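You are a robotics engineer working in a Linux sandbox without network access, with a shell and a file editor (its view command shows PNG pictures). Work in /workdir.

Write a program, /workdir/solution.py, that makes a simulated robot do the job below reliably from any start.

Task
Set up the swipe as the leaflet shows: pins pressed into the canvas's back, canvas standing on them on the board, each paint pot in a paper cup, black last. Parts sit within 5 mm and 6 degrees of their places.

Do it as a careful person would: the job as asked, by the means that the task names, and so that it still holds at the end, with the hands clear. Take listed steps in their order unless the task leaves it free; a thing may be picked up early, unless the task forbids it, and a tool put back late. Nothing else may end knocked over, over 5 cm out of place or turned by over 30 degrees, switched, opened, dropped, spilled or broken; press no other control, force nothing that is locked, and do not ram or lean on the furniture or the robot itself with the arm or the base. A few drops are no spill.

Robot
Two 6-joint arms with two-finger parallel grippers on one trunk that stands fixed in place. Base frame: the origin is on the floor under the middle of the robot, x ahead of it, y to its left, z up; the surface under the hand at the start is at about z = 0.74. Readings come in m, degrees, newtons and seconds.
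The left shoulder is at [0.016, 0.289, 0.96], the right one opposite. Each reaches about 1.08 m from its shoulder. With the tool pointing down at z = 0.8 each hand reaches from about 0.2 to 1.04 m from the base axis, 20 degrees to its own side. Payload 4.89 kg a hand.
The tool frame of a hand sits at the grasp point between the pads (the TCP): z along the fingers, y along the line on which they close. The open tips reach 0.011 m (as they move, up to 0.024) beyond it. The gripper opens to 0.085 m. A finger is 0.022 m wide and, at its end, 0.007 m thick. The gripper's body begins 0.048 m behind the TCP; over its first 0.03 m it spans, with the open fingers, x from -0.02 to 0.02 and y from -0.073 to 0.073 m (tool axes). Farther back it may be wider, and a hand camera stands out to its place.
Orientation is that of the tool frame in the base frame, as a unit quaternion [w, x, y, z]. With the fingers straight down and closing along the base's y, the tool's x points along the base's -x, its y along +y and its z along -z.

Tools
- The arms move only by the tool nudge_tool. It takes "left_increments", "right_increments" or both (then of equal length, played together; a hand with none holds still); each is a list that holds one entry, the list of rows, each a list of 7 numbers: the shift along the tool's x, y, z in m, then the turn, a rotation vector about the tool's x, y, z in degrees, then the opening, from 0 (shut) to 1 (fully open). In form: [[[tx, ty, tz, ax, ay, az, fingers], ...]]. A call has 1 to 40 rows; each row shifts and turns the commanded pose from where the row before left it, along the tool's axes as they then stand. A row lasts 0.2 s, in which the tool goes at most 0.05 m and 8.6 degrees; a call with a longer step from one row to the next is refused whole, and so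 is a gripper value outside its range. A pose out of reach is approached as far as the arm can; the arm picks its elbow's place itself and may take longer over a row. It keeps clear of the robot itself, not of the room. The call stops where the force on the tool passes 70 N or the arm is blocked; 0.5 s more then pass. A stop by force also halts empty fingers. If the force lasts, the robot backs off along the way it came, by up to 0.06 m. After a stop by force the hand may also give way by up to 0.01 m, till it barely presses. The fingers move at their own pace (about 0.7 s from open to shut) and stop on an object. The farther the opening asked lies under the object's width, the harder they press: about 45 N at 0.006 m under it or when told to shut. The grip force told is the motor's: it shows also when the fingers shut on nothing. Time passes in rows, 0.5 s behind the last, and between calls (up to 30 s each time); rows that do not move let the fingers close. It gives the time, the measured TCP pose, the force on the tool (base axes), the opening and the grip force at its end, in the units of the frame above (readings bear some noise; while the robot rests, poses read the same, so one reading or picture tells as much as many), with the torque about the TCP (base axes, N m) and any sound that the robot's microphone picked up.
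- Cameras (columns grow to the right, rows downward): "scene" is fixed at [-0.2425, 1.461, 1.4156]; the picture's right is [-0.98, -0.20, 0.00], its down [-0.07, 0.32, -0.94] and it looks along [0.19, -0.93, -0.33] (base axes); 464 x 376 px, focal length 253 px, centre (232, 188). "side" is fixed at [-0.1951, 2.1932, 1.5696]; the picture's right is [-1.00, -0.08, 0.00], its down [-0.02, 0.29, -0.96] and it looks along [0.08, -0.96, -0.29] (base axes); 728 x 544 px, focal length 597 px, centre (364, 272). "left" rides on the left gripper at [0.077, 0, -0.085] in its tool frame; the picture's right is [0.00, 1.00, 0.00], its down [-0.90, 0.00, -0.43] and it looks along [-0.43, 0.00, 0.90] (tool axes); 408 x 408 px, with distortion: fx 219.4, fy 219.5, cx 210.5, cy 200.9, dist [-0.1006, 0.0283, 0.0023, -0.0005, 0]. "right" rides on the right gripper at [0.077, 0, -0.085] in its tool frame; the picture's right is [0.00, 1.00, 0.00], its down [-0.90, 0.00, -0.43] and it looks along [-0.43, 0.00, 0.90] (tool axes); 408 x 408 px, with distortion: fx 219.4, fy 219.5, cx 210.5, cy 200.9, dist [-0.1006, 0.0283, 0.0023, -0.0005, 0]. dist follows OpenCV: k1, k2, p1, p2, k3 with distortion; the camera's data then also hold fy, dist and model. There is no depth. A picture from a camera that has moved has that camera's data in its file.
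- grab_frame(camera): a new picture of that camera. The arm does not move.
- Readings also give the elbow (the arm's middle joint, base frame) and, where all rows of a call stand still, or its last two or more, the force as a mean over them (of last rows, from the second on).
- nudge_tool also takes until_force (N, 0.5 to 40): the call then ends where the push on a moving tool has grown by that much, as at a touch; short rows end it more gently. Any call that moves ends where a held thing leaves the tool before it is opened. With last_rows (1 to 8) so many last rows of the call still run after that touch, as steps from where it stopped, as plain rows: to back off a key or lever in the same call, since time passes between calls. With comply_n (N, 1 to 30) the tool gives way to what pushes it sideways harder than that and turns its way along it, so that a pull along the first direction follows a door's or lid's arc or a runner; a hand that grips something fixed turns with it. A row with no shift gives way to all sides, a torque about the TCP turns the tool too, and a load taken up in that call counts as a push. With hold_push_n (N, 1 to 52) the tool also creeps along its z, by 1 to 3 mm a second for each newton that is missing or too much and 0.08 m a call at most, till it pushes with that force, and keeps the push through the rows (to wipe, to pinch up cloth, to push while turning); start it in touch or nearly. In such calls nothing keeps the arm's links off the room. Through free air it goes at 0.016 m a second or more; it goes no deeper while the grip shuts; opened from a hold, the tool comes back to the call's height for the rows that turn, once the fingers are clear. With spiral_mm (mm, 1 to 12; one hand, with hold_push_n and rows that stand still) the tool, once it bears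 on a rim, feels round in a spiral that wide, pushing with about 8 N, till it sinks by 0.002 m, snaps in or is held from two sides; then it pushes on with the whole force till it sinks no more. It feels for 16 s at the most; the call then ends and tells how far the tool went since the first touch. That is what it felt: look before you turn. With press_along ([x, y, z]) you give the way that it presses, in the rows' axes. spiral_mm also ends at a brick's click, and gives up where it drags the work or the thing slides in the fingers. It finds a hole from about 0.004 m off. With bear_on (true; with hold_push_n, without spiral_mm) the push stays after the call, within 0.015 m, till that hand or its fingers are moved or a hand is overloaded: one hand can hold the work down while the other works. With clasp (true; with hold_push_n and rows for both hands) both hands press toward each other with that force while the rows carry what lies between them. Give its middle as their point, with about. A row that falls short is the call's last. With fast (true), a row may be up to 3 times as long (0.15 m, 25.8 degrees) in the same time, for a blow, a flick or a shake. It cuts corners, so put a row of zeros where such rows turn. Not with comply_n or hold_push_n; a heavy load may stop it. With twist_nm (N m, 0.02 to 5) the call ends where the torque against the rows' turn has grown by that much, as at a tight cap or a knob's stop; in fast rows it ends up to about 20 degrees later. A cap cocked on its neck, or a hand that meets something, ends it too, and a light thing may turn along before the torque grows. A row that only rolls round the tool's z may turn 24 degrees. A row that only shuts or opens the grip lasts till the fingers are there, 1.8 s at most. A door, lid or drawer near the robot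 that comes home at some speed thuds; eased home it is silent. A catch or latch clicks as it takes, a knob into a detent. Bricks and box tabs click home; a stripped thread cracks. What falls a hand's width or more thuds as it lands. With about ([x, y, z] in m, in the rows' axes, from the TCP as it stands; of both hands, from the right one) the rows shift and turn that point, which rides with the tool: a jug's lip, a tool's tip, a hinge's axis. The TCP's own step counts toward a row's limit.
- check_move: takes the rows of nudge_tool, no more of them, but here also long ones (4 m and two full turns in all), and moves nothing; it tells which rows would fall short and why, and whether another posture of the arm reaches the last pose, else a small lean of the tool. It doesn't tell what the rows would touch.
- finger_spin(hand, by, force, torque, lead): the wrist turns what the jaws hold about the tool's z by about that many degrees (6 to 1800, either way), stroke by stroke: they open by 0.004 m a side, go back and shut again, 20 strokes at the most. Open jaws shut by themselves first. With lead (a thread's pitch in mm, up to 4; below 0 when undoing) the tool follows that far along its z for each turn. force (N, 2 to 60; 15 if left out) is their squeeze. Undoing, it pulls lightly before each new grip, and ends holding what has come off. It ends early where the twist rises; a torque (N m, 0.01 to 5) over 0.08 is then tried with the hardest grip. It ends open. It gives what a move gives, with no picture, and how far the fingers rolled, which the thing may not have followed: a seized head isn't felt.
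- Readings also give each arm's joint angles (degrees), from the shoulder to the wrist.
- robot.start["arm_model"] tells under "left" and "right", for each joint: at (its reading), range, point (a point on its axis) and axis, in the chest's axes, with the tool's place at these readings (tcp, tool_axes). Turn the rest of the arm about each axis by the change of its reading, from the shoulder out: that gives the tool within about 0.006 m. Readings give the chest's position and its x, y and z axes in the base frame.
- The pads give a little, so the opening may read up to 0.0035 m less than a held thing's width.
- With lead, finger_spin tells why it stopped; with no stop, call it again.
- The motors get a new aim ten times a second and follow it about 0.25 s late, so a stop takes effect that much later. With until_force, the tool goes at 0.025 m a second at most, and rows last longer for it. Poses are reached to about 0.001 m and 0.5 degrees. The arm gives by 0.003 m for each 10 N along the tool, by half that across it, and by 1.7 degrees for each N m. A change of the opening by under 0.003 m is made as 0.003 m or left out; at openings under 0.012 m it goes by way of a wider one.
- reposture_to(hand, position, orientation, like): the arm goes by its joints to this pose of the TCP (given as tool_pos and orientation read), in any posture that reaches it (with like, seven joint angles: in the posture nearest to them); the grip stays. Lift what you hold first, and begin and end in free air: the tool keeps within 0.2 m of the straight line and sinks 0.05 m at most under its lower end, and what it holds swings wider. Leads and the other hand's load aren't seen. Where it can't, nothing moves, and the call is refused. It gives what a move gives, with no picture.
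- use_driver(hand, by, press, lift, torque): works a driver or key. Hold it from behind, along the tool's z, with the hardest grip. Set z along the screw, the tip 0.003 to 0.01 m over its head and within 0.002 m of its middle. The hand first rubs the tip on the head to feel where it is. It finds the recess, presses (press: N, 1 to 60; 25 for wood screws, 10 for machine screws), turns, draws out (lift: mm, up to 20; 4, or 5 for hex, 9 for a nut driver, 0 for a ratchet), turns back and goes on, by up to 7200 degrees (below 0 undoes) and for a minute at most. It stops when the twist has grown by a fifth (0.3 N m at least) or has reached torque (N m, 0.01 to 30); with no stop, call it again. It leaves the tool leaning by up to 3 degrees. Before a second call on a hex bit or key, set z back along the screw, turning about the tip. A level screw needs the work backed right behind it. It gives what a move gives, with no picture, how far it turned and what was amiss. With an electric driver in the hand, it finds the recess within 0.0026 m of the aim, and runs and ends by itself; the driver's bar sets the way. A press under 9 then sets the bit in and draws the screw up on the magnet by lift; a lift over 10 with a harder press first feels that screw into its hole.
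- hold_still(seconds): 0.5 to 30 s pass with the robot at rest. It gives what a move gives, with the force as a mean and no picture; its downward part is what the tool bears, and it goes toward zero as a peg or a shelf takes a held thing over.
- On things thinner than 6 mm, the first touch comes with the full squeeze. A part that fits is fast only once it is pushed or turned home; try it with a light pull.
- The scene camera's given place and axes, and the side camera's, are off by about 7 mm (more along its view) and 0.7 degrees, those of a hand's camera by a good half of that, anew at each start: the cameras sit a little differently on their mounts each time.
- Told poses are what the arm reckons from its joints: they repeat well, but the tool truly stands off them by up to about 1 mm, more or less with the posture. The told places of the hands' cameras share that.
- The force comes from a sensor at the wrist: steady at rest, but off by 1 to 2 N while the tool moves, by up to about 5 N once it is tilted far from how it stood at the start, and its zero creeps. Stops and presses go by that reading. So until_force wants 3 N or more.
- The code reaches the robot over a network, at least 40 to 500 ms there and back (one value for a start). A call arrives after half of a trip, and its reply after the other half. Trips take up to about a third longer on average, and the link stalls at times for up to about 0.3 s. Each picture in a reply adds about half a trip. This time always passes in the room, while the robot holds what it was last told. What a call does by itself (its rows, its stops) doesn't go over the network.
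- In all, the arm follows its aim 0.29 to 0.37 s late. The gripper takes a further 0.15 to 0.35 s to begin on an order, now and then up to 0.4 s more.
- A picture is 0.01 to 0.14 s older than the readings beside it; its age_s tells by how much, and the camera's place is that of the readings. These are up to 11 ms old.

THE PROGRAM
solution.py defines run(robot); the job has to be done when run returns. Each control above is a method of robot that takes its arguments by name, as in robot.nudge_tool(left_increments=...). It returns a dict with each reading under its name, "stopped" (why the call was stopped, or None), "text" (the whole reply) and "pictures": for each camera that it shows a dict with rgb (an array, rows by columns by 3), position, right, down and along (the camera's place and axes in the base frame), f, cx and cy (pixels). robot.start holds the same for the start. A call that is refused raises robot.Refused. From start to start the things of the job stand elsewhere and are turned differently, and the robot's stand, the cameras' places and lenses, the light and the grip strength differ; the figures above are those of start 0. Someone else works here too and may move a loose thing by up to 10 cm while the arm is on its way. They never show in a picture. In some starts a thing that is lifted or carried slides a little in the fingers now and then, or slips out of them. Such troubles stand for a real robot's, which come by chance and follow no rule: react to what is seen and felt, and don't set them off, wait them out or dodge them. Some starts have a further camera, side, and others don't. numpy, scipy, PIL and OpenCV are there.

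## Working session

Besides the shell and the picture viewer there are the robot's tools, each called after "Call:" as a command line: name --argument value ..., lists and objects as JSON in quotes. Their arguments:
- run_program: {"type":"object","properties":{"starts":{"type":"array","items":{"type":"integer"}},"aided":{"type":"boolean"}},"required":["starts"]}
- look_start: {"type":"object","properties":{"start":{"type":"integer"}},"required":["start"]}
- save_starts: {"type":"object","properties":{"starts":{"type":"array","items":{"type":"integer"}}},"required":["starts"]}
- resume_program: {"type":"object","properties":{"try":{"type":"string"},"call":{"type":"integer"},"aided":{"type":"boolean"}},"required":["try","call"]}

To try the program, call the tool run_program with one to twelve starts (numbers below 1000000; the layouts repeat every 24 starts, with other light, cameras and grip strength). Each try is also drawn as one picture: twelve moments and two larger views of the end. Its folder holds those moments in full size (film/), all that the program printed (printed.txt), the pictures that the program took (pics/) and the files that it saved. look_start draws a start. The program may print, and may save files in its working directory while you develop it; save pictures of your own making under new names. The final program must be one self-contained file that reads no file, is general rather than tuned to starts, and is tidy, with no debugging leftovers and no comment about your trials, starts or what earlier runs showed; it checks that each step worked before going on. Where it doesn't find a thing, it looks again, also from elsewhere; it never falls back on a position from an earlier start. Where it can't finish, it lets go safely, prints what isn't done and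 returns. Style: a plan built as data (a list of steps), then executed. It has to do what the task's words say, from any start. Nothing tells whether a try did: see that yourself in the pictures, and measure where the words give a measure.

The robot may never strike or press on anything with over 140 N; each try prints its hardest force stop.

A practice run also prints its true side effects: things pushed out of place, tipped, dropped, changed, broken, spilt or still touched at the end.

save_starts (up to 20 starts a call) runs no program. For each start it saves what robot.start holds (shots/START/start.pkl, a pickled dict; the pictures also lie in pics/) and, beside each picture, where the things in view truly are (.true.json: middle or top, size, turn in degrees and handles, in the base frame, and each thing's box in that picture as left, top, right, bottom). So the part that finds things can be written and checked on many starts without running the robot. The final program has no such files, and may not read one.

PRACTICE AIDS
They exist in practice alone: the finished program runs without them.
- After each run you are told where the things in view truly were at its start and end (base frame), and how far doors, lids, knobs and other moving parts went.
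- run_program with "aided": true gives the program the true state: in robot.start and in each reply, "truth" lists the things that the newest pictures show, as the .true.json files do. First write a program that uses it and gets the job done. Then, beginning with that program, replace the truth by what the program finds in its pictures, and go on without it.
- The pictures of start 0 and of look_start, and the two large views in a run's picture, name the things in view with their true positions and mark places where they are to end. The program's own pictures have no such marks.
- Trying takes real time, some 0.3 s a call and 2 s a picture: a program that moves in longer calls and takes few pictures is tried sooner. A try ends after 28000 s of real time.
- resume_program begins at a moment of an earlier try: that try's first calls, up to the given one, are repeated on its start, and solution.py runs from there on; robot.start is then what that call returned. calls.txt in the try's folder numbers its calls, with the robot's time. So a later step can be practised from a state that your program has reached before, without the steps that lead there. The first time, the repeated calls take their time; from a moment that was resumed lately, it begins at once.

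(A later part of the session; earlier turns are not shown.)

```bash
cd /workdir && sed -n 1,340p src/g_steps.py
```

```text
# ---------------------------------------------------------------- the work

RESTS = {"left": np.array([0.5, 0.55, 1.05]), "right": np.array([0.5, -0.55, 1.05])}
# Where the cameras search: points of the table, with the hand's yaw and lean.
VANTAGES = [(0.78, 0.15, 0, 6), (0.8, 0.38, 0, 6), (0.98, 0.3, 0, 20), (0.98, 0.0, 0, 20), (0.72, 0.3, 0, -6), (0.72, 0.0, 0, -6),
            (0.85, 0.5, -60, 10), (0.85, 0.2, 60, 10), (0.85, 0.2, -70, 10)]
NEAR_VIEWS = [(-50, 0), (60, 0), (0, -8), (-100, 0)]
TUNING_VIEWS = [(0.3, 0, 0), (0.3, 85, -5), (0.3, -85, -5), (0.28, 0, 28)]
HOVER, PIN_FORCE = 0.04, 26
HANDOVER = np.array([0.745, 0.0, TABLE + 0.125])
TURNOVER = np.array([0.7, 0.0, TABLE + 0.25])
CANVAS_TILT, CANVAS_BITE = 6.0, 0.02


class Job:
    def __init__(self, robot):
        self.left, self.right = self.hands = Hand(robot, "left"), Hand(robot, "right")
        self.scene = Scene()
        self.tuned = []
        self.holder = self.held = self.grasp = None
        self.lost, self.wary = [], False
        self.vantages, self.angles = itertools.cycle(VANTAGES), itertools.cycle(NEAR_VIEWS)
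        self.fast, self.canvas_grip = [False] * len(HOLES), {}
        self.slid = self.canvas_placed = self.reviewed = False

    # ------------------------------------------------------------ getting about

    def rest(self, hand):
        if np.linalg.norm(hand.at - RESTS[hand.side]) > 0.02:
            hand.travel(RESTS[hand.side], facing(0), OVERHEAD)

    def use(self, hand):
        """Gives a hand the table to itself."""
        self.rest(self.right if hand is self.left else self.left)
        return hand

    def hand_near(self, point):
        """The hand to look at a point with: the one that is out already, unless the point lies far on the other side."""
        out = max(self.hands, key=lambda hand: np.linalg.norm(hand.at - RESTS[hand.side]))
        other = self.right if out is self.left else self.left
        return self.use(self.holder or (out if point[1] * MIRROR[out.side][1] > -0.2 else other))

    def move_over(self, hand, at, axes):
        """Travels to a pose, just high enough to pass over all that stands near the way."""
        prisms = self.scene.prisms()
        way = at_height(np.linspace(hand.at, at, 12), TABLE)
        tops = [prism[6] for prism in prisms if clearance(way, prism[None]).min() < 0.16]
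        upright = self.held is not None and self.held.kind != "pin" and self.in_hand().upright
        hand.travel(at, axes, max([TABLE + 0.02, *tops]) + 0.018, upright)

    def overlook(self, hand, target, distance, yaw=0.0, lean=0.0):
        if not len(hand.load):
            hand.opening = FULL_GAP
        return hand.peer(at_height(target, TABLE), distance, yaw, lean)

    def search(self, hand, take_in, found):
        """Looks where something was lost, then over a hand's side of the table from one place after the other, till all is found."""
        side = MIRROR[hand.side][1]
        while self.lost:
            around = self.lost.pop()
            for distance, yaw in ((0.34, 0), (0.42, 50 * side)):
                if not found():
                    take_in(self.overlook(self.hand_near(around), around, distance, yaw, 4), around)
        for x, y, yaw, lean in VANTAGES:
            if not found():
                x, y, yaw, lean = next(self.vantages) if self.wary else (x, y, yaw, lean)
                around = np.array([x, self.scene.board[1] / 2 + side * (y + 0.1 * (side < 0))])
                take_in(self.overlook(self.use(hand), around, 0.42, side * yaw, lean), around)

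    def take_in_left(self, view, around):
        self.scene.note_canvas_and_pins(view, around, 0.36)
        self.scene.note_block(view, around, 0.36)

    def take_in_right(self, view, around):
        scene = self.scene
        scene.note_cups_and_pots(view, around, 0.36)
        if self.wary and (scene.missing("cup") or scene.missing("pot")):
            scene.note_rack(view)
            scene.note_cups_and_pots(view, around, 0.36, list(filter(scene.missing, ("cup", "pot"))))

    def inspect(self, thing):
        """A thing as a near look shows it, with its neighbours brought up to date; where a grasp has missed, the look is from a new side."""
        hand, scene = self.hand_near(thing.at), self.scene
        missed = any(apart(miss.at, thing.middle) < 0.05 for miss in scene.misses)
        for yaw, lean in (next(self.angles) if missed else (0, 4), next(self.angles)):
            view = self.overlook(hand, thing.middle, 0.22 + thing.at[2] - TABLE, yaw * MIRROR[hand.side][1], lean)
            if thing.kind == "pin":
                found = scene.note_canvas_and_pins(view, thing.at, 0)[0]
                scene.note_block(view, thing.at, 0.2)
            else:
                fallen = thing.lying or scene.ground(thing.at) > TABLE
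                found = scene.note_cups_and_pots(view, thing.middle, 0.14, [thing.kind] * int(fallen))
                if scene.ground(thing.at) == RACK_TOP and thing.upright and scene.note_rack(view):
                    found = scene.stock(thing.kind, thing.colour)
            alike = [new for new in found if new in scene.stock(thing.kind, thing.colour) and apart(new.middle, thing.middle) < 0.03]
            if alike:
                return min(alike, key=lambda new: apart(new.middle, thing.middle))
        scene.loose = scene.without(thing).loose
        self.lost.append(thing.middle)
        raise Trouble(f"the {thing.kind} is no longer where it was")

    # ------------------------------------------------------------ getting ready

    def tune_camera(self, hand):
        """Finds the board, and from several views of it how the hand's camera sits on its mount."""
        scene = self.scene
        self.use(hand)
        for y in (0.0, 0.3, -0.3):
            if scene.board is None:
                seen = see_board(self.overlook(hand, [0.82, y], 0.45, 0, 6), [0.82, y], 0.4)
                scene.board = seen and seen[0]
        if scene.board is None:
            raise Trouble("the board is not found")
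        sightings = []
        for distance, yaw, lean in TUNING_VIEWS:
            middle = placed(scene.board, [0, 0.04])
            view = self.overlook(hand, middle, distance, yaw, lean)
            seen = see_board(view, middle, 0.24)
            if seen:
                scene.board = seen[0]
                sightings.append((view, seen[1]))
        if len(sightings) < 3:
            scene.board = None
            raise Trouble("the board was seen too seldom")
        mount, frame, error = tune_mount(sightings, scene.board)
        note("   mount", hand.side, mount, frame, error)
        if error > 0.6:
            raise Trouble("the views of the board disagree")
        hand.mount[:], scene.board = mount, frame
        scene.note_rack(sightings[0][0])
        self.tuned.append(hand)

    def find_board(self, hand):
        """Looks for the board again; what is on it goes along."""
        scene = self.scene
        for yaw, lean in ((0, 6), (40, 15), (-40, 15)):
            middle = placed(scene.board, [0, 0.07])
            view = self.overlook(hand, middle, 0.4, yaw, lean)
            if scene.confirm_board(view):
                return
            filled = see_pots(view, SEATED["pot"], middle, 0.3) + see_cups(view, SEATED["cup"], middle, 0.3)
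            seen = see_board(view, middle, 0.3, filled)
            if seen:
                scene.board = seen[0]
                if scene.standing is not None:
                    scene.standing = scene.board.copy()
                return
        raise Trouble("the board is not found")

    # ------------------------------------------------------------ small things

    def in_hand(self):
        """The held thing in the base frame."""
        at, axes = self.holder.measured()
        return Thing(self.held.kind, at + axes @ self.held.at, axes @ self.held.axis, self.held.colour, self.held.score)

    def grasp_now(self):
        return Grasp(self.holder, self.grasp.style, *self.holder.measured(), 0.0)

    def hold(self, thing):
        at, axes = self.holder.measured()
        self.held = Thing(thing.kind, (thing.at - at) @ axes, thing.axis @ axes, thing.colour, thing.score)
        self.holder.load = self.held.rings().reshape(-1, 3)

    def gripping(self):
        """Whether the fingers' readings speak for a thing between them; a cup is too soft to tell."""
        hand, style = self.holder, self.grasp.style
        return self.held.kind == "cup" or hand.gap > min(style.closing + 0.001, style.width - 0.004) and hand.squeeze > 5

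    def forget_held(self):
        self.holder.load = np.zeros((0, 3))
        self.holder = self.held = None

    def check_hold(self):
        """Sees how the held thing sits in the fingers now, and gives the picture."""
        hand, thing = self.holder, self.in_hand()
        view = hand.look()
        seen = see_held(view, thing)
        note("   tight", (seen.at - thing.at) @ view.tool_axes * 1000, round(seen.score, 2), round(seen.evidence, 2), hand.gap, hand.squeeze)
        if not self.gripping() or thing.kind == "cup" and seen.evidence < 0.27 and hand.squeeze < 0.4:
            truth_note(view, thing, None)
            self.forget_held()
            self.lost.append(thing.middle)
            raise Trouble(f"the {thing.kind} has slipped out")
        truth_note(view, thing, seen)
        self.slid = seen.score < 0.45
        if seen.score > 0.55:
            self.hold(seen)
        return view

    def carry(self, at, axes):
        """Takes the held thing to a pose of the tool, and gives the picture from there."""
        for _ in range(3):
            try:
                self.move_over(self.holder, at, axes)
                view = self.check_hold()
                self.scene.misses = [miss for miss in self.scene.misses if miss is not self.grasp]
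                return view
            except Slip:
                self.check_hold()
        raise Trouble(f"the {self.held.kind} doesn't stay in the fingers")

    def pick(self, thing, grasp):
        hand, style = self.use(grasp.hand), grasp.style
        self.scene.misses.append(grasp)
        hand.opening = style.opening
        self.move_over(hand, grasp.at + UP * HOVER, grasp.axes)
        exact = thing.refit(hand.look(), leeway([0.002, 0.002, 0], [0, 0, 5]), 0.004)
        note("   hover", thing.kind, (exact.at - thing.at) * 1000, angle_between(exact.axis, thing.axis), round(exact.score, 2), round(exact.evidence, 2))
        if exact.score < 0.35 or exact.evidence < 0.25:
            raise Trouble(f"the {thing.kind} is no longer where it was")
        turn = turn_onto(thing.axis, exact.axis)
        at, axes = exact.at + turn @ (grasp.at - thing.at), turn @ grasp.axes
        hand.arrive(at + UP * HOVER, axes, 0.001)
        if not hand.sink_to(at[2]):
            raise Trouble(f"the fingers met something on their way to the {thing.kind}")
        hand.fingers(style.closing)
        across = axes[:, 1] @ exact.axis
        if thing.lying and abs(across) < 0.5:
            exact = centred(thing.kind, exact.middle, unit(exact.axis - axes[:, 1] * across), thing.colour)
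        self.holder, self.grasp = hand, grasp
        self.hold(exact)
        if not self.gripping():
            self.forget_held()
            hand.fingers(style.opening)
            raise Trouble(f"the fingers missed the {thing.kind}")
        self.scene.loose.remove(thing)

    def placing(self, goal):
        """The tool pose that brings the held thing to a goal."""
        hand = self.holder
        places, axes, costs, ways = placings(self.scene, self.grasp_now(), self.in_hand(), goal)
        costs += np.abs(wrap(np.arange(len(costs)) * 10.0)) / (50 if apart(hand.at, goal.at) < 0.06 else 400)
        costs += 5 * np.maximum(1 - ways @ goal.axis, 0) ** 0.5
        if not np.isfinite(costs.min()):
            raise Trouble(f"there is no room to put the {goal.kind} down")
        return places[costs.argmin()], axes[costs.argmin()]

    def let_go(self):
        """Opens the fingers and lifts them clear."""
        hand = self.holder
        hand.fingers(min(max(hand.gap, 2 * OUTLINES[self.held.kind][0, 1]) + 0.011, FULL_GAP))
        self.forget_held()
        hand.shift(UP * HOVER, 0.012)

    def lay_down(self, goal):
        """Leaves the held thing on the table."""
        hand = self.holder
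        at, axes = self.placing(goal)
        self.carry(at + UP * 0.025, axes)
        at, axes = self.placing(goal)
        hand.arrive(at + UP * 0.02, axes, 0.002)
        hand.feel(UP * (at[2] - hand.measured()[0][2] - (0.002 if goal.kind == "cup" else 0.008)), 4, 0.003)
        left = self.in_hand()
        self.scene.loose.append(centred(goal.kind, at_height(left.middle, goal.middle[2]), goal.axis, left.colour))
        self.let_go()
        return self.scene.loose[-1]

    def make_room(self, place, reach, things):
        """Takes one of some loose things that is near another, or near a goal, to a free spot."""
        near = [other for other in things if other is not place and apart(other.middle, place.middle) < reach]
        for other in sorted(near, key=lambda other: apart(other.middle, place.middle)):
            if way_station(self.scene, self.hands, other, place, onward=False):
                other = self.inspect(other)
                station = way_station(self.scene, self.hands, other, place, onward=False)
                if station:
                    note("   room", other.kind, other.colour, other.at, station[2].at)
                    self.pick(other, station[1])
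                    return self.lay_down(station[2])
        return None

    def fetch(self, goal):
        """Picks up a thing for a goal so that it can go there, moving it or its neighbours to a better place first if it has to."""
        scene = self.scene
        self.make_room(goal, 0.045, [thing for thing in scene.loose if scene.ground(thing.middle) > TABLE])
        if not scene.stock(goal.kind, goal.colour):
            raise Trouble(f"no {goal.kind} for it is found")
        thing = min(scene.stock(goal.kind, goal.colour),
                    key=lambda thing: getattr(direct_grasp(scene, self.hands, thing, goal), "cost", 20) - 5 * thing.score
                    + 3 * sum(apart(miss.at, thing.middle) < 0.05 for miss in scene.misses))
        for _ in range(5):
            thing = self.inspect(thing)
            grasp = direct_grasp(scene, self.hands, thing, goal)
            station = way_station(scene, self.hands, thing, goal) if grasp is None or grasp.cost > 9 else None
            note("   plan", thing.kind, thing.colour, thing.at, thing.axis, round(thing.score, 2))
            note("     ", grasp and (grasp.hand.side, grasp.style.opening, round(grasp.cost, 1), round(angle_between(grasp.axes[:, 2], -UP))),
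                 station and (round(station[0], 1), station[1].hand.side, station[1].style.skews, round(angle_between(station[1].axes[:, 2], -UP)), station[2].at, station[2].axis))
            if grasp and not (station and station[0] < grasp.cost):
                return self.pick(thing, grasp)
            if station:
                self.pick(thing, station[1])
                thing = self.lay_down(station[2])
            elif not self.make_room(thing, 0.11, scene.loose):
                scene.misses.append(Grasp(None, None, thing.middle, np.zeros((3, 3)), 0))
                raise Trouble(f"there is no way to take the {thing.kind}")
        raise Trouble(f"the {thing.kind} doesn't come to lie right")

    # ------------------------------------------------------------ pins

    def look_at_holes(self, hand=None):
        """Looks at the canvas that lies on its face till it is plain what its holes hold."""
        scene = self.scene
        if scene.lying is None:
            return
        hand, found = hand or self.hand_near(scene.lying), False
        for distance, yaw, lean in ((0.32, -75, 0), (0.4, 0, 4), (0.4, 70, 0), (0.5, -50, 0)):
            view = self.overlook(hand, scene.lying, distance, yaw, lean)
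            if scene.note_canvas_and_pins(view, scene.lying, 0.3)[1]:
                scene.note_block(view, scene.lying, 0.25)
                found = True
                note("   holes", scene.lying, scene.holes, [(pin.at[:2], round(pin.score, 2)) for pin in scene.loose])
                if "unknown" not in scene.holes:
                    return
        if not found:
            scene.lying = None
            raise Trouble("the canvas is no longer where it was")

    def press_pin(self):
        scene = self.scene
        self.search(self.left, self.take_in_left,
                    lambda: scene.lying is not None and scene.block is not None and len(scene.stock("pin")) >= scene.holes.count("empty"))
        if scene.lying is None:
            raise Trouble("the canvas is not found")
        if "unknown" in scene.holes:
            return
        k = max((k for k, state in enumerate(scene.holes) if state == "empty"), key=lambda k: apart(scene.home("pin", k).at, SHOULDER))
        self.fetch(scene.home("pin", k))
        hand, (at, axes) = self.holder, self.aim_pin(k)
        hand.arrive(at + UP * 0.003, axes)
        snapped = hand.press(PIN_FORCE, spiral_mm=5)
        depth, scene.holes[k] = at[2] - hand.at[2], "unknown"
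        note("   pressed", snapped, (hand.at - at) * 1000, hand.reply["time_s"], hand.reply["stopped"])
        if not snapped and (depth < PIN_LENGTH - PIN_BODY or apart(hand.at, at) > 0.004):
            hand.shift(UP * (max(depth, 0) + 0.012), 0.005)
            raise Trouble("the pin doesn't go in")
        self.fast[k] = snapped
        self.let_go()

    def push_pin_home(self):
```

```bash
cd /workdir && sed -n 341,665p src/g_steps.py
```

```text
        """Presses with the tips of the shut fingers on a pin that stands in its hole and has not snapped in."""
        scene, k = self.scene, self.fast.index(False)
        self.look_at_holes()
        hand, head = self.use(self.left), scene.home("pin", k).at
        axes = facing(*lattice(np.arange(0, 360, 15), np.arange(0, 21, 5)).T)
        places = head - axes[:, :, 2] * tip_reach(0)
        costs = pose_costs(scene.prisms(), hand, places + UP * 0.005, axes, 0, HOVER) + 50 * (1 + axes[:, 2, 2])
        at, axes = places[costs.argmin()], axes[costs.argmin()]
        hand.opening = 0.0
        self.move_over(hand, at + UP * 0.025, axes)
        hand.arrive(at + UP * 0.02, axes, 0.001)
        touched = hand.feel(-UP * 0.025, 4, 0.003)
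        note("   touched", touched, (hand.measured()[0] - at) * 1000)
        snapped = touched and hand.press(PIN_FORCE + 4, 10)
        note("   pushed", snapped, (hand.measured()[0] - at) * 1000, hand.reply["text"][-200:])
        self.fast[k] = snapped or touched and hand.at[2] < at[2] + 0.0015
        hand.shift(UP * HOVER, 0.015)

    def aim_pin(self, k):
        """Gives the tool's pose in which the held pin's needle is at the mouth of a hole."""
        scene = self.scene
        for _ in range(4):
            goal = scene.home("pin", k)
            at, axes = self.placing(goal)
            view = self.carry(at + UP * (PIN_LENGTH - PIN_BODY + 0.012), axes)
            pin, hole = self.in_hand(), see_hole(view, goal.at, 0.008)
            note("   hole", hole, goal.at)
            if self.slid:
                raise Trouble("the pin has slid in the fingers")
            if hole is None:
                self.look_at_holes(self.holder)
                if scene.holes[k] != "empty":
                    raise Trouble("the hole isn't free")
            elif angle_between(pin.axis, -UP) < 4:
                return view.tool_at + hole - (pin.at + pin.axis * PIN_LENGTH), view.tool_axes
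        raise Trouble("the pin can't be aimed at its hole")

    # ------------------------------------------------------------ canvas

    def hold_canvas(self, hand, at, axes):
        """Notes where the canvas is in a hand; its z points out of its back."""
        tool_at, tool_axes = hand.measured()
        self.canvas_grip[hand] = (at - tool_at) @ tool_axes, tool_axes.T @ axes
        corners = np.vstack([lattice(*[[-1, 1]] * 3) * CANVAS_BOX, at_height(HOLES, CANVAS_BOX[2] + PIN_BODY)])
        hand.load = self.canvas_grip[hand][0] + corners @ self.canvas_grip[hand][1].T

    def release_canvas(self, hand, gap):
        hand.fingers(gap)
        del self.canvas_grip[hand]
        hand.load = np.zeros((0, 3))

    def canvas_pose(self, hand):
        if hand.gap < hand.opening + 0.004:
            self.release_canvas(hand, 0.05)
            raise Trouble("the canvas has slipped out")
        (at, axes), (offset, turn) = hand.measured(), self.canvas_grip[hand]
        return at + axes @ offset, axes @ turn

    def tool_for_canvas(self, hand, at, axes):
        offset, turn = self.canvas_grip[hand]
        return at - axes @ turn.T @ offset, axes @ turn.T

    def grip_canvas(self, hand, width, at, axes):
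        hand.fingers(width - 0.012)
        if abs(hand.gap - width + 0.002) > 0.003:
            hand.fingers(width + 0.025)
            raise Trouble("the fingers missed the canvas")
        self.hold_canvas(hand, at, axes)

    def lift_canvas(self):
        """The left hand takes the canvas by a long bar and holds it out with that bar on the far side."""
        hand, scene = self.use(self.left), self.scene
        frame, style, options = scene.lying, Style(0, 0.005, CANVAS_BAR + 0.015, 0, CANVAS_BAR), []
        middle = at_height(frame, TABLE + CANVAS_BOX[2])
        for bar, half, lean in itertools.product((-1, 1), (0, 180), (-20, -10, 0, 10, 20)):
            axes, turn = facing(frame[2] + half, lean), rot("z", -90 * bar - frame[2])
            at = grip_place(Thing("bar", at_height(placed(frame, [0, bar * (CANVAS_HALF[1] - CANVAS_BAR / 2)]), CANVAS_BACK - 0.006), UP), style, axes)
            out = HANDOVER + turn @ (at - middle), turn @ axes
            cost = pose_costs(scene.prisms(), hand, at[None], axes[None], style.opening, 0.1)[0]
            cost += pose_costs(scene.prisms(), hand, out[0][None], out[1][None], style.opening, HOVER)[0] + abs(lean) / 20
            options.append((cost, at, axes, out))
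        cost, at, axes, out = min(options, key=lambda option: option[0])
        if not np.isfinite(cost):
            raise Trouble("there is no way to take the canvas")
        hand.opening = style.opening
        self.move_over(hand, at + UP * 0.06, axes)
        seen, share = fit_slab(hand.look(), CANVAS_BOX, frame, CANVAS_BACK, 0.003)
        note("   canvas hover", seen - frame, share, cost)
        if share < 0.45 or apart(seen, frame) > 0.004:
            raise Trouble("the canvas is no longer where it was")
        hand.arrive(at + UP * 0.025, axes, 0.001)
        if not hand.sink_to(at[2]):
            raise Trouble("the fingers met something on their way to the canvas")
        self.grip_canvas(hand, CANVAS_BAR, middle, rot("z", frame[2]))
        scene.lying = None
        hand.shift(UP * 0.02, 0.01)
        hand.travel(*out, HANDOVER[2] - CANVAS_BOX[2] - 0.005, upright=True)

    def edge_grip(self, at, axes, roll):
        """The right hand's pose on the near long edge of the canvas."""
        ahead = axes[:, 1] * np.sign(axes[0, 1])
        normal = axes[:, 2] * np.sign(axes[2, 2]) * roll
        return at + ahead * (CANVAS_BITE - CANVAS_HALF[1] - tip_reach(CANVAS_THICK)), np.column_stack([np.cross(normal, ahead), normal, ahead])

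    def grip_edge(self, at, axes, roll):
        """The right hand, from just before the canvas's near edge, slides onto it and shuts."""
        hand, (grip, level) = self.right, self.edge_grip(at, axes, roll)
        ahead = heading(bearing(level[:, 2])) * 0.04
        hand.go(grip - ahead, level)
        hand.arrive(grip - ahead, level, 0.0015)
        if hand.feel(ahead, 5):
            hand.shift(-ahead)
            raise Trouble("the fingers met the canvas's edge")
        self.grip_canvas(hand, CANVAS_THICK, at, axes)

    def hand_canvas_over(self):
        left, right = self.left, self.right
        at, axes = self.canvas_pose(left)
        grip, level = self.edge_grip(at, axes, 1)
        right.opening = 0.055
        if apart(right.at, grip) > 0.15:
            right.travel(grip + [-0.09, -0.22, 0.1], level, OVERHEAD)
        right.go(grip + [-0.09, 0, 0.05], level)
        seen = fit_box(right.look(), CANVAS_BOX, at, axes, leeway([0.004, 0.002, 0.004], [1, 6, 1], axes), 0.012)
        note("   handover", (seen[0] - at) * 1000, turn_of(seen[1] @ axes.T), seen[2])
        self.grip_edge(*(seen[:2] if seen[2] > 0.5 else (at, axes)), 1)
        self.release_canvas(left, CANVAS_BAR + 0.015)
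        left.shift(UP * 0.07, 0.02)
        left.travel(RESTS["left"], facing(0), left.at[2] - 0.03)

    def retake_canvas(self):
        """The right hand takes the canvas that stands on its pins."""
        hand, (at, axes) = self.use(self.right), self.canvas_on_toes(self.scene.standing, rot("x", 180))
        grip, level = self.edge_grip(at, axes, -1)
        hand.opening = 0.05
        self.move_over(hand, grip - heading(bearing(level[:, 2])) * 0.05, level)
        self.grip_edge(at, axes, -1)
        self.scene.standing = None
        hand.shift(UP * 0.015, 0.01)

    def turn_canvas_over(self):
        rolls = [(TURNOVER, facing(0, 90) @ rot("z", roll)) for roll in (90, 45, 0, -45, -90)]
        self.right.follow([rolls[0], None, *rolls[1:]])

    def canvas_on_toes(self, frame, like):
        """The canvas's pose in a frame on the board, face up and tipped forward onto its far pins, the way round that is like some axes."""
        toe = np.array([0, HOLES[-1, 1] + OUTLINES["pin"][0, 1], -CANVAS_BOX[2] - PIN_BODY])
        tipped = rot("z", frame[2]) @ rot("x", -CANVAS_TILT)
        at = at_height(placed(frame, toe[:2]), SPOT_FLOOR) - tipped @ toe
        return at, max((tipped @ rot(axis, 180) for axis in "xy"), key=lambda flipped: np.trace(flipped.T @ like))

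    def tool_over_spots(self):
        return self.tool_for_canvas(self.right, *self.canvas_on_toes(self.scene.board, self.canvas_pose(self.right)[1]))

    def watch_board(self, yaw=0.0):
        if not self.canvas_grip:
            self.use(self.left)
        return self.overlook(self.left, placed(self.scene.board, [0, 0.02]), 0.38, yaw, 4)

    def set_canvas_down(self):
        hand, scene = self.right, self.scene
        at, axes = self.tool_over_spots()
        hand.follow([(at_height(at, max(hand.at[2], at[2] + 0.015)), axes), None, (at + UP * 0.015, axes)], 0.03)
        for _ in range(4):
            view = self.watch_board()
            if not scene.confirm_board(view):
                hand.shift(UP * 0.04)
                self.find_board(self.left)
                view = self.watch_board()
            at, axes = self.canvas_pose(hand)
            seen = fit_box(view, CANVAS_BOX, at, axes, leeway([0.006, 0.006, 0.0007], [0.5, 0.5, 4], axes), 0.015)
            note("   canvas in hand", (seen[0] - at) * 1000, turn_of(seen[1] @ axes.T), seen[2])
            if seen[2] < 0.5:
                raise Trouble("the canvas is not seen in the fingers")
            self.hold_canvas(hand, *seen[:2])
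            at, axes = self.tool_over_spots()
            moved = apart(hand.measured()[0], at) + 0.15 * np.radians(np.linalg.norm(turn_of(axes @ hand.measured()[1].T)))
            hand.arrive(at + UP * 0.012, axes)
            if moved < 0.006:
                break
        hand.feel(-UP * 0.018, 4, 0.002)
        note("   canvas down", (hand.measured()[0] - at) * 1000)
        self.release_canvas(hand, 0.05)
        scene.standing = scene.board.copy()
        hand.shift(-heading(bearing(axes[:, 2])) * 0.05, 0.01)
        hand.shift(UP * 0.1)

    def look_at_canvas(self):
        """Sees where the canvas is, unless a hand holds it."""
        scene = self.scene
        self.canvas_placed = False
        if self.canvas_grip or scene.standing is None:
            return self.look_at_holes()
        for yaw in (0, -50):
            view = self.watch_board(yaw)
            if not scene.confirm_board(view):
                self.find_board(self.left)
            frame, share = fit_slab(view, CANVAS_BOX, scene.standing, CANVAS_FACE, 0.01)
            note("   standing", frame, scene.board, share)
            if share < 0.55:
                frame = see_slab(view, "pale", CANVAS_BOX, CANVAS_FACE, scene.standing, 0.15)
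            if frame is not None:
                scene.standing = np.array([*frame[:2], scene.board[2] + wrap(frame[2] - scene.board[2], 180)])
                self.canvas_placed = apart(placed(scene.standing, HOLES), placed(scene.board, HOLES)).max() < 0.004
                return
        scene.standing = None
        raise Trouble("the canvas is not seen on the board")

    def stand_canvas(self):
        scene = self.scene
        if not self.canvas_grip and scene.standing is not None:
            self.retake_canvas()
        if not self.canvas_grip:
            self.search(self.left, self.take_in_left, lambda: scene.lying is not None)
            if scene.lying is None:
                raise Trouble("the canvas is not found")
            self.lift_canvas()
        if self.left in self.canvas_grip:
            self.hand_canvas_over()
        if self.canvas_pose(self.right)[1][2, 2] > 0:
            self.turn_canvas_over()
        self.set_canvas_down()

    # ------------------------------------------------------------ cups and pots

    def look_at_well(self, k):
        """Looks at the rack till it is plain what a well holds."""
        scene = self.scene
        for yaw, lean in ((0, 0), next(self.angles), next(self.angles)):
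            well = scene.home("cup", k).at
            hand = self.hand_near(well)
            view = self.overlook(hand, well, 0.3, yaw, lean + 8)
            if k in scene.note_rack(view):
                scene.note_cups_and_pots(view, well, 0.2)
                return
            if not scene.confirm_board(view):
                self.find_board(hand)
            elif any(not cup.upright and apart(cup.middle, well) < 0.045 for cup in scene.note_cups_and_pots(view, well, 0.1, ["cup"])):
                scene.wells[k] = "empty" if scene.wells[k] == "unknown" else scene.wells[k]
                return
        raise Trouble("it can't be seen what the well holds")

    def fill_well(self, kind, k):
        """Puts a cup into a well, or the pot that the leaflet shows into the cup there."""
        scene, before = self.scene, "empty" if kind == "cup" else "cup"
        if scene.wells[k] == before:
            self.search(self.right, self.take_in_right, lambda: not scene.missing("cup") and not scene.missing("pot"))
        if scene.wells[k] != before:
            return
        self.reviewed = False
        self.fetch(scene.home(kind, k))
        hand, trusted = self.holder, False
        for _ in range(4):
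            at, axes = self.placing(scene.home(kind, k))
            view = self.carry(at + UP * RISES[kind], axes)
            if not scene.confirm_board(view) and not trusted and angle_between(view.pose()[1][:, 2], -UP) < 50:
                self.find_board(hand)
                trusted = True
            elif angle_between(self.in_hand().axis, -UP) < 5:
                at, axes = self.placing(scene.home(kind, k))
                hand.arrive(at + UP * 0.065, axes, 0.001)
                hand.feel(-UP * (0.067 if kind == "cup" else 0.075), 4)
                note("   down", (hand.measured()[0] - at) * 1000)
                if kind == "pot" and 0.0015 < hand.measured()[0][2] - at[2] < 0.012:
                    hand.feel(-UP * 0.015, 9)
                    note("   down again", (hand.measured()[0] - at) * 1000)
                if hand.measured()[0][2] < at[2] + 0.005:
                    scene.wells[k] = "unknown"
                    return self.let_go()
        raise Trouble(f"the {kind} doesn't go into its place")

    # ------------------------------------------------------------ at the end, and after a trouble

    def review(self):
        """Looks the whole set-up over once more."""
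        self.use(self.left)
        self.look_at_canvas()
        unseen = set(range(len(WELLS))) - set(self.scene.note_rack(self.overlook(self.left, self.scene.home("cup", 2).at, 0.36, 0, 8)))
        for k in unseen:
            self.look_at_well(k)
        self.reviewed = True

    def put_aside(self):
        """Leaves the held thing in a free place, as it rests best, or else as it is held."""
        hand, thing = self.holder, self.in_hand()
        spots = free_spots(self.scene, thing, thing.at)
        for spot in spots:
            options = leavings(self.scene, self.grasp_now(), thing, spot)
            if options:
                return self.lay_down(min(options, key=lambda option: option[0])[1])
        self.carry(spots[0] + UP * 0.1, hand.axes)
        hand.feel(-UP * 0.1, 4)
        self.lost.append(spots[0])
        return self.let_go()

    def recover(self):
        """Leaves the hands clear of the table, and empty but for the canvas."""
        self.wary = True
        for _ in range(3):
            try:
                if self.held:
                    self.check_hold()
                    self.put_aside()
                for hand in self.hands:
                    if hand not in self.canvas_grip and hand.at[2] < OVERHEAD:
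                        hand.shift(UP * HOVER, 0.015)
                return
            except Trouble as trouble:
                print(f"Getting clear: {trouble}")

    def give_up(self):
        """Sets the canvas down if a hand still holds it, and takes the hands away."""
        with suppress(Trouble):
            for hand in list(self.canvas_grip):
                hand.feel(UP * (TABLE - hand.at[2]), 5)
                self.release_canvas(hand, 0.05)
                hand.follow([(hand.at - 0.05 * hand.axes[:, 2] + UP * rise, hand.axes) for rise in (0, 0.1)], 0.015)
            self.clear_hands()

    def clear_hands(self):
        for hand in self.hands:
            self.rest(hand)

    def hands_clear(self):
        return all(np.linalg.norm(hand.at - RESTS[hand.side]) < 0.02 for hand in self.hands)
```

```bash
cd /workdir && cat src/e_scene.py src/f_planner.py
```

```text
# ---------------------------------------------------------------- what is known of the table

def clearance(points, prisms):
    """Distances of points from the nearest prism; a prism is x, y, yaw, two half sizes, a rounding and its top."""
    x, y = points[..., 0, None] - prisms[:, 0], points[..., 1, None] - prisms[:, 1]
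    cos, sin = heading(prisms[:, 2]).T[:2]
    along, across = np.abs(x * cos + y * sin) - prisms[:, 3], np.abs(y * cos - x * sin) - prisms[:, 4]
    beside = np.hypot(np.maximum(along, 0), np.maximum(across, 0)) + np.minimum(np.maximum(along, across), 0) - prisms[:, 5]
    above = points[..., 2, None] - prisms[:, 6]
    return np.where(np.minimum(beside, above) > 0, np.hypot(beside, above), np.maximum(beside, above)).min(-1, initial=1.0)


def slab(frame, centre, half, top):
    return [*placed(frame, centre), frame[2], *half, 0.0, top]


class Scene:
    """The frames of the board, the block and the canvas (lying on its face, or standing on its pins), and the small things.

    A hole or a well is "empty", holds a "pin", a "cup" or a "pot" in a cup, or is "unknown" till it has been seen."""

    def __init__(self):
        self.board = self.block = self.lying = self.standing = None
        self.holes, self.wells = ["unknown"] * len(HOLES), ["unknown"] * len(WELLS)
        self.loose, self.misses = [], []

    def without(self, thing):
        other = copy.copy(self)
        other.loose = [loose for loose in self.loose if loose is not thing]
        return other

    def home(self, kind, k):
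        """A pin, cup or pot as it is to sit in its place number k."""
        frame, pattern = (self.lying, HOLES) if kind == "pin" else (self.board, WELLS)
        return Thing(kind, at_height(placed(frame, pattern[k]), SEATED[kind]), -UP, LEAFLET_ORDER[k] if kind == "pot" else "")

    def prisms(self):
        rows, things = [], list(self.loose)
        if self.board is not None:
            rows += [slab(self.board, [0, 0.045], [0.175, 0.1035], BOARD_TOP), slab(self.board, WELLS[2], [0.175, 0.035], RACK_TOP)]
            things += [self.home("cup" if state == "cup" else "pot", k) for k, state in enumerate(self.wells) if state != "empty"]
        if self.block is not None:
            rows.append(slab(self.block, [0, 0], BLOCK_BOX[:2], BLOCK_TOP))
        if self.standing is not None:
            rows.append(slab(self.standing, [0, 0], CANVAS_HALF, CANVAS_FACE))
        if self.lying is not None:
            for way in np.vstack([np.eye(2), -np.eye(2)]):
                bar = np.where(way, CANVAS_BAR / 2, CANVAS_HALF)
                rows.append(slab(self.lying, way * (CANVAS_HALF - bar), bar, CANVAS_BACK))
            things += [self.home("pin", k) for k, state in enumerate(self.holes) if state != "empty"]
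        for thing in things:
            length, radius = OUTLINES[thing.kind].max(0)
            top = max(thing.at[2], thing.at[2] + length * thing.axis[2]) + radius * np.hypot(*thing.axis[:2])
            rows.append([*thing.middle[:2], bearing(thing.axis), np.hypot(*thing.axis[:2]) * length / 2, 0, radius, top])
        return np.array(rows).reshape(-1, 7)

    def ground(self, point):
        """The height of the table, or of the flat thing on it, at a point."""
        return max([TABLE] + [prism[6] for prism in self.prisms() if not prism[5] and clearance(at_height(point, TABLE), prism[None]) < 0])

    def stock(self, kind, colour=""):
        return [thing for thing in self.loose if (thing.kind, thing.colour) == (kind, colour)]

    def wanted(self, kind, colour=""):
        """How many loose things of a kind and colour there can still be."""
        if kind == "pin":
            return len(HOLES) - self.holes.count("pin")
        return sum(state in ("empty", "unknown") if kind == "cup" else state != "pot" and colour == own
                   for state, own in zip(self.wells, LEAFLET_ORDER))

    def missing(self, kind):
        """Whether a loose thing of a kind is yet to be found."""
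        return any(len(self.stock(kind, colour)) < self.wanted(kind, colour) for colour in (LEAFLET_ORDER if kind == "pot" else [""]))

    def in_sight(self, view, thing):
        """How surely a picture ought to show a thing, from 0 to 1."""
        if view.grain(thing.at) > 0.0022 or not view.shows(thing.rings()).all():
            return 0.0
        ray = thing.at + unit(view.eye - thing.at) * np.linspace(0.01, 0.15, 15)[:, None]
        return 1.0 if clearance(ray, self.prisms()).min() > 0.005 else 0.35

    def merge(self, view, kind, found, around, reach):
        """Takes in what a picture shows of one kind; things fade that it should have shown, and go if they are doubtful and too many."""
        unseen = [thing for thing in self.loose if thing.kind == kind
                  and all(apart(thing.middle, new.middle) > 1.4 * OUTLINES[kind][0, 1] for new in found)]
        self.loose = [thing for thing in self.loose if thing.kind != kind] + found
        for thing in unseen:
            thing.score -= 0.4 * self.in_sight(view, thing) * (apart(thing.at, around) < reach)
        self.loose += [thing for thing in unseen if thing.score > 0]
        for colour in {thing.colour for thing in self.loose if thing.kind == kind}:
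            for thing in sorted(self.stock(kind, colour), key=lambda thing: -thing.score)[self.wanted(kind, colour):]:
                if thing.score < (0.7 if thing.lying and kind != "pin" else 0.45):
                    self.loose.remove(thing)

    def note_canvas_and_pins(self, view, around, reach):
        """Takes in the loose pins, and the canvas if it is seen lying on its face; gives those pins and whether it is."""
        readings = see_pins(view, self.ground)
        frame = see_canvas(view, [seated for _, seated in readings if seated.score > 0.65], around, reach) if reach else None
        if frame is not None:
            last = 0 if self.lying is None else self.lying[2]
            self.lying, self.standing = np.array([*frame[:2], last + wrap(frame[2] - last, 180)]), None
        for k, hole in enumerate([] if self.lying is None else at_height(placed(self.lying, HOLES), CANVAS_BACK)):
            there = [reading for reading in readings if reading[1].score > 0.6 and apart(reading[1].at, hole) < 0.004]
            readings = [reading for reading in readings if reading not in there]
            if frame is not None and (there or see_hole(view, hole, 0.003) is not None):
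                self.holes[k] = "pin" if there else "empty"
        pins = [pin for pin, _ in readings if pin.score > 0.62 and np.linalg.norm(pin.at[:2]) < 1.25]
        self.merge(view, "pin", pins, around, np.inf)
        return pins, frame is not None

    def note_block(self, view, around, reach):
        if self.block is not None:
            if not view.shows(at_height(placed(self.block, CORNERS * BLOCK_BOX[:2]), BLOCK_TOP)).all():
                return
            frame, share = fit_slab(view, BLOCK_BOX, self.block, BLOCK_TOP, 0.004)
            if share > 0.55:
                self.block = frame
                return
        prisms = self.prisms()
        frame = see_slab(view, "warm", BLOCK_BOX, BLOCK_TOP, around, reach, prisms[np.isin(prisms[:, 6], (BOARD_TOP, CANVAS_BACK))])
        if frame is not None:
            self.block = frame

    def note_rack(self, view):
        """Takes in what the wells hold; gives the numbers of those that the picture shows plainly."""
        wells, states = placed(self.board, WELLS), {}
        empty = [Thing("empty", mark[:3], -UP) for mark in find_marks(view, "well", WELL_EDGE, wells[2], 0.16, 0.55)]
        for thing in empty + see_cups(view, SEATED["cup"], wells[2], 0.16) + see_pots(view, SEATED["pot"], wells[2], 0.16):
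            k = int(apart(wells, thing.at).argmin())
            if apart(wells[k], thing.at) < 0.0045:
                stray = self.wells[k] == "cup" and thing.colour not in ("", LEAFLET_ORDER[k])
                states[k] = "cup" if stray else thing.kind
                if stray:
                    self.loose = [other for other in self.loose if other.colour != thing.colour] + [thing]
        note("   rack", states)
        for k, state in states.items():
            self.wells[k] = state
        return list(states)

    def note_cups_and_pots(self, view, around, reach, fallen=()):
        """Takes in the loose cups and pots, and gives them; the kinds named as fallen are looked for on their sides and on flat things too."""
        racked = [self.home(state, k) for k, state in enumerate(self.wells) if state in SEATED]
        vacant = [well for well, state in zip(placed(self.board, WELLS), self.wells) if state not in SEATED and apart(well, around) < reach]
        others = [at_height(well, z) for well in placed(self.board, WELLS) for z in (WELL_EDGE, SEATED["cup"], SEATED["pot"])]
        found = []
        for kind, see in (("pot", see_pots), ("cup", see_cups)):
            for z in (TABLE, BOARD_TOP, CANVAS_FACE) if kind in fallen else (TABLE,):
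                taken = view.pixels(others + [thing.at for thing in found])
                found += [thing for thing in see(view, z + OUTLINES[kind][-1, 0], around, reach)
                          if self.ground(thing.at) == z and apart(taken, view.pixels(thing.at)).min() * view.grain(thing.at) > 0.01]
        cues = Cues(view, found + racked)
        for kind in ("pot", "cup"):
            if kind in fallen:
                found += see_fallen(cues, kind, self.ground, around, min(reach, 0.25), vacant)
            else:
                fits = [cues.settle(thing) for thing in self.loose if thing.kind == kind and thing.lying]
                found += [fit for fit in fits if fit.score > FALLEN_SCORE[kind]]
            self.merge(view, kind, [thing for thing in found if thing.kind == kind], around, reach)
        return found

    def confirm_board(self, view):
        """Whether a picture shows the board where it is thought to be; its frame is brought up to date."""
        points, marks = board_points(self.board), {}
        for k, (point, state) in enumerate(zip(points, ["spot"] * len(HOLES) + self.wells)):
            if state in ("cup", "pot"):
                top = at_height(point, SEATED[state])
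                ring = fit_ring(view, "pale", top, LID_DISC, 1) if state == "pot" else fit_ring(view, "light", top, CUP_RIM, 0, 0.003)
                if ring and ring[2] > 0.6 and apart(ring[0], top) < 0.0035:
                    marks[k] = point
            else:
                mark = (fit_spot if state == "spot" else fit_well)(view, point)
                if mark is not None and apart(mark, point) < 0.003:
                    marks[k] = mark
        if len(marks) > 1:
            self.board = fit_frame(BOARD_MARKS[[*marks] * 2 + [*range(len(points))]], [*marks.values()] * 2 + [*points])
        note("   board marks", list(marks), self.board)
        return len(marks) > 1

# ---------------------------------------------------------------- choosing grasps

@dataclass
class Style:
    """A way to hold a thing: where along its axis, how deep the tips go, the gaps (open, asked, expected), its cost,
    the yaws off square and the greatest lean."""
    station: float
    depth: float
    opening: float
    closing: float
    width: float
    cost: float = 0.0
    skews: tuple = (0,)
    lean: float = 55.0


# Ways to hold a thing by its top, by its kind and by whether it lies on its side.
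STYLES = {
    ("pin", True): [Style(0.003, 0.0088, 0.038, 0.012, 0.0195), Style(0.003, 0.0088, 0.027, 0.012, 0.0195, 1.0)],
    ("pin", False): [Style(0.003, 0.0088, 0.038, 0.012, 0.0195)],
    ("cup", True): [Style(0.002, 0.018, 0.07, 0.0497, 0.049), Style(0.002, 0.009, 0.062, 0.0497, 0.049, 1.5)],
    ("cup", False): [Style(0.001, 0.019, 0.07, 0.0497, 0.049), Style(0.001, 0.019, 0.062, 0.0497, 0.049, 1.0)],
    ("pot", True): [Style(0.004, 0.018, 0.076, 0.05, 0.057), Style(0.004, 0.011, 0.066, 0.05, 0.057, 1.5)],
    ("pot", False): [Style(0.004, 0.013, 0.074, 0.05, 0.057), Style(0.004, 0.013, 0.066, 0.05, 0.057, 1.0)],
}
# Ways to take a fallen thing that is out of reach or hemmed in, good only for laying it down elsewhere.
RESCUES = {
    "pin": [Style(0.015, 0.008, 0.036, 0.01, 0.02, 1.5, (-20, 0, 20)),
            Style(0.025, 0.008, 0.04, 0.016, 0.025, 2.0, (-15, 0, 15)),
            Style(0.017, 0.008, 0.05, 0.01, 0.03, 2.5, (-55, -40, 40, 55)),
            Style(0.022, 0.008, 0.055, 0.024, 0.044, 2.5, (70, 80, 90, 100, 110))],
    "cup": [Style(0.005, 0.016, 0.072, 0.0497, 0.049, 2.0, (-15, 15)),
            Style(0.003, -0.008, 0.062, 0.046, 0.046, 4.0, lean=10)],
    "pot": [Style(0.045, 0.012, 0.06, 0.03, 0.045, 2.0, (-25, 0, 25)),
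            Style(0.038, 0.008, FULL_GAP, 0.068, 0.076, 3.5, (90,)),
            Style(0.004, -0.006, 0.068, 0.048, 0.055, 4.0, lean=10)],
}
LEANS = np.arange(-55.0, 56, 5)
# The leans for taking a pin so that it can be pressed in, by whether it lies on its side.
PRESSING_LEANS = {True: (-55.0, -50.0), False: (35.0, 40.0, 45.0)}


@dataclass(eq=False)
class Grasp:
    hand: Hand
    style: Style
    at: np.ndarray
    axes: np.ndarray
    cost: float


def pose_costs(prisms, hand, places, axes, gap, rise):
    """How awkward tool poses are, by the room that the joints and the fingers have; endless where there is none."""
    room = np.minimum(ease(hand.side, places, axes), ease(hand.side, places + UP * rise, axes))
    costs, able = np.full(len(places), np.inf), room > 1
    if able.any():
        points = places[able, None] + hand_points(gap) @ axes[able].transpose(0, 2, 1)
        near = prisms[apart(prisms, places[0]) < 0.3 + prisms[:, 3]]
        low = points[..., 2] < near[:, 6].max(initial=TABLE) + 0.03
        free = np.full(low.shape, 0.03)
        free[low] = np.minimum(clearance(points[low], near), 0.03)
        free = np.where(points[..., 2].min(1) > TABLE + 0.0008, free.min(1), 0)
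        costs[able] = np.where(free > 0.001, 0.01 / np.maximum(free, 0.001) + 10 / room[able], np.inf)
    return costs


def grip_place(thing, style, axes):
    """Where the TCP belongs for tool axes, so that the pads meet the thing at the style's station and depth."""
    sine, cosine = -axes[..., 2, 0], -axes[..., 2, 2]
    x = 0.0063 * sine
    z = tip_reach(style.width) - (style.depth - (0.011 - np.abs(x)) * np.abs(sine)) / cosine
    return thing.at + thing.axis * style.station - axes[..., 0] * x[..., None] - axes[..., 2] * z[..., None]


def grasps(scene, hands, thing, styles, leans=LEANS):
    """For each hand, style and lean the best grasp of a thing, the least awkward first; those like one that has missed it cost more."""
    found, prisms = [], scene.without(thing).prisms()
    for hand, style, lean in itertools.product(hands, styles, leans):
        if abs(lean) > style.lean:
            continue
        turns = [bearing(thing.axis) + half + np.array(style.skews) for half in (0, 180)] if thing.lying else [np.arange(0.0, 360, 10)]
        for yaws in turns:
            axes = facing(yaws, lean)
            places = grip_place(thing, style, axes)
            costs = pose_costs(prisms, hand, places, axes, style.opening, RISES[thing.kind]) + style.cost + (lean / 40) ** 2
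            costs += 1.5 * (thing.at[1] * MIRROR[hand.side][1] < -0.1)
            for miss in scene.misses:
                costs += (1 + 2 * (miss.style is style)) * (apart(places, miss.at) < 0.03) * (np.abs(axes[..., 1] @ miss.axes[:, 1]) > 0.9)
            best = costs.argmin()
            if np.isfinite(costs[best]):
                found.append(Grasp(hand, style, places[best], axes[best], costs[best]))
    return sorted(found, key=lambda grasp: grasp.cost)


def placings(scene, grasp, thing, goal):
    """The tool poses, all round, that bring a thing held in this grasp to a goal, with their costs and the thing's axes there."""
    axis = goal.axis
    if goal.lying:
        along = thing.axis if thing.lying else thing.axis[2] * grasp.axes[:, 2]
        axis = heading(bearing(along) + 180 * (thing.axis[2] > 0.9), np.degrees(np.arcsin(goal.axis[2])))
    turns = rot("z", np.arange(0.0, 360, 10)) @ turn_onto(thing.axis, axis)
    places, axes = goal.middle + turns @ (grasp.at - thing.middle), turns @ grasp.axes
    gap = max(grasp.style.width, 2 * OUTLINES[thing.kind][0, 1]) + 0.01
    costs = pose_costs(scene.without(thing).prisms(), grasp.hand, places, axes, gap, RISES[thing.kind])
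    return places, axes, costs + (max(angle_between(axes[0, :, 2], -UP) - 50, 0) / 8) ** 2, turns @ thing.axis


def direct_grasp(scene, hands, thing, goal):
    """The best grasp that takes a thing to its goal in one go, or None; its cost includes that of the placing."""
    best, pin = None, thing.kind == "pin"
    for grasp in grasps(scene, hands, thing, STYLES[thing.kind, thing.lying], PRESSING_LEANS[thing.lying] if pin else LEANS):
        if best and grasp.cost >= best.cost:
            break
        if grasp.axes[:, 2] @ thing.axis > (0.6 if pin else 0.5):
            grasp.cost += placings(scene, grasp, thing, goal)[2].min()
            if grasp.cost < (best.cost if best else np.inf):
                best = grasp
    return best


def free_spots(scene, thing, toward, shunned=None):
    """Free places on the table around the board, the handiest first."""
    spots = at_height(placed(scene.board, lattice(np.arange(-0.48, 0.49, 0.03), np.arange(-0.11, 0.2, 0.03))), TABLE)
    room = clearance(spots, scene.without(thing).prisms())
    if shunned is not None:
        room = np.minimum(room, apart(spots, shunned) - 0.06)
    costs = apart(spots, thing.at) + apart(spots, toward) + 10 * np.maximum(0.09 - room, 0)
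    return spots[[k for k in np.argsort(costs) if room[k] > OUTLINES[thing.kind][-1, 0] / 2 + 0.015]][:75:3]


def leavings(scene, grasp, thing, spot):
    """The ways to leave a held thing at a spot on the table, as (cost, the thing there): standing if it can be, else on its side."""
    (height, slope), length = LYING[thing.kind], OUTLINES[thing.kind][-1, 0]
    if thing.kind != "pin" and grasp.style not in RESCUES[thing.kind] and grasp.axes[:, 2] @ thing.axis > 0.5:
        standing = Thing(thing.kind, spot + UP * length, -UP, thing.colour)
        cost = placings(scene, grasp, thing, standing)[2].min()
        return [(cost, standing)] if np.isfinite(cost) else []
    _, _, costs, ways = placings(scene, grasp, thing, centred(thing.kind, spot + UP * height, heading(0, slope)))
    return [(costs[k], centred(thing.kind, spot + UP * height, ways[k], thing.colour)) for k in np.flatnonzero(np.isfinite(costs))[::3]]


def way_station(scene, hands, thing, goal, onward=True):
    """Cost, grasp of a thing and the thing left in a free place, or None; from there it goes onward to a goal in one go, or is out of its way."""
    options = grasps(scene, hands, thing, STYLES[thing.kind, thing.lying] + RESCUES[thing.kind] * int(not thing.upright))
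    spots = free_spots(scene, thing, goal.at) if onward else free_spots(scene, thing, thing.at, goal.at)
    plans = []
    for grasp, spot in itertools.product(options[:8], spots):
        for cost, left in leavings(scene, grasp, thing, spot):
            cost += getattr(direct_grasp(scene.without(thing), hands, left, goal), "cost", np.inf) if onward else 0
            if np.isfinite(cost):
                plans.append((grasp.cost + cost, grasp, left))
        if len(plans) >= 3:
            break
    return min(plans, key=lambda plan: plan[0], default=None)
```

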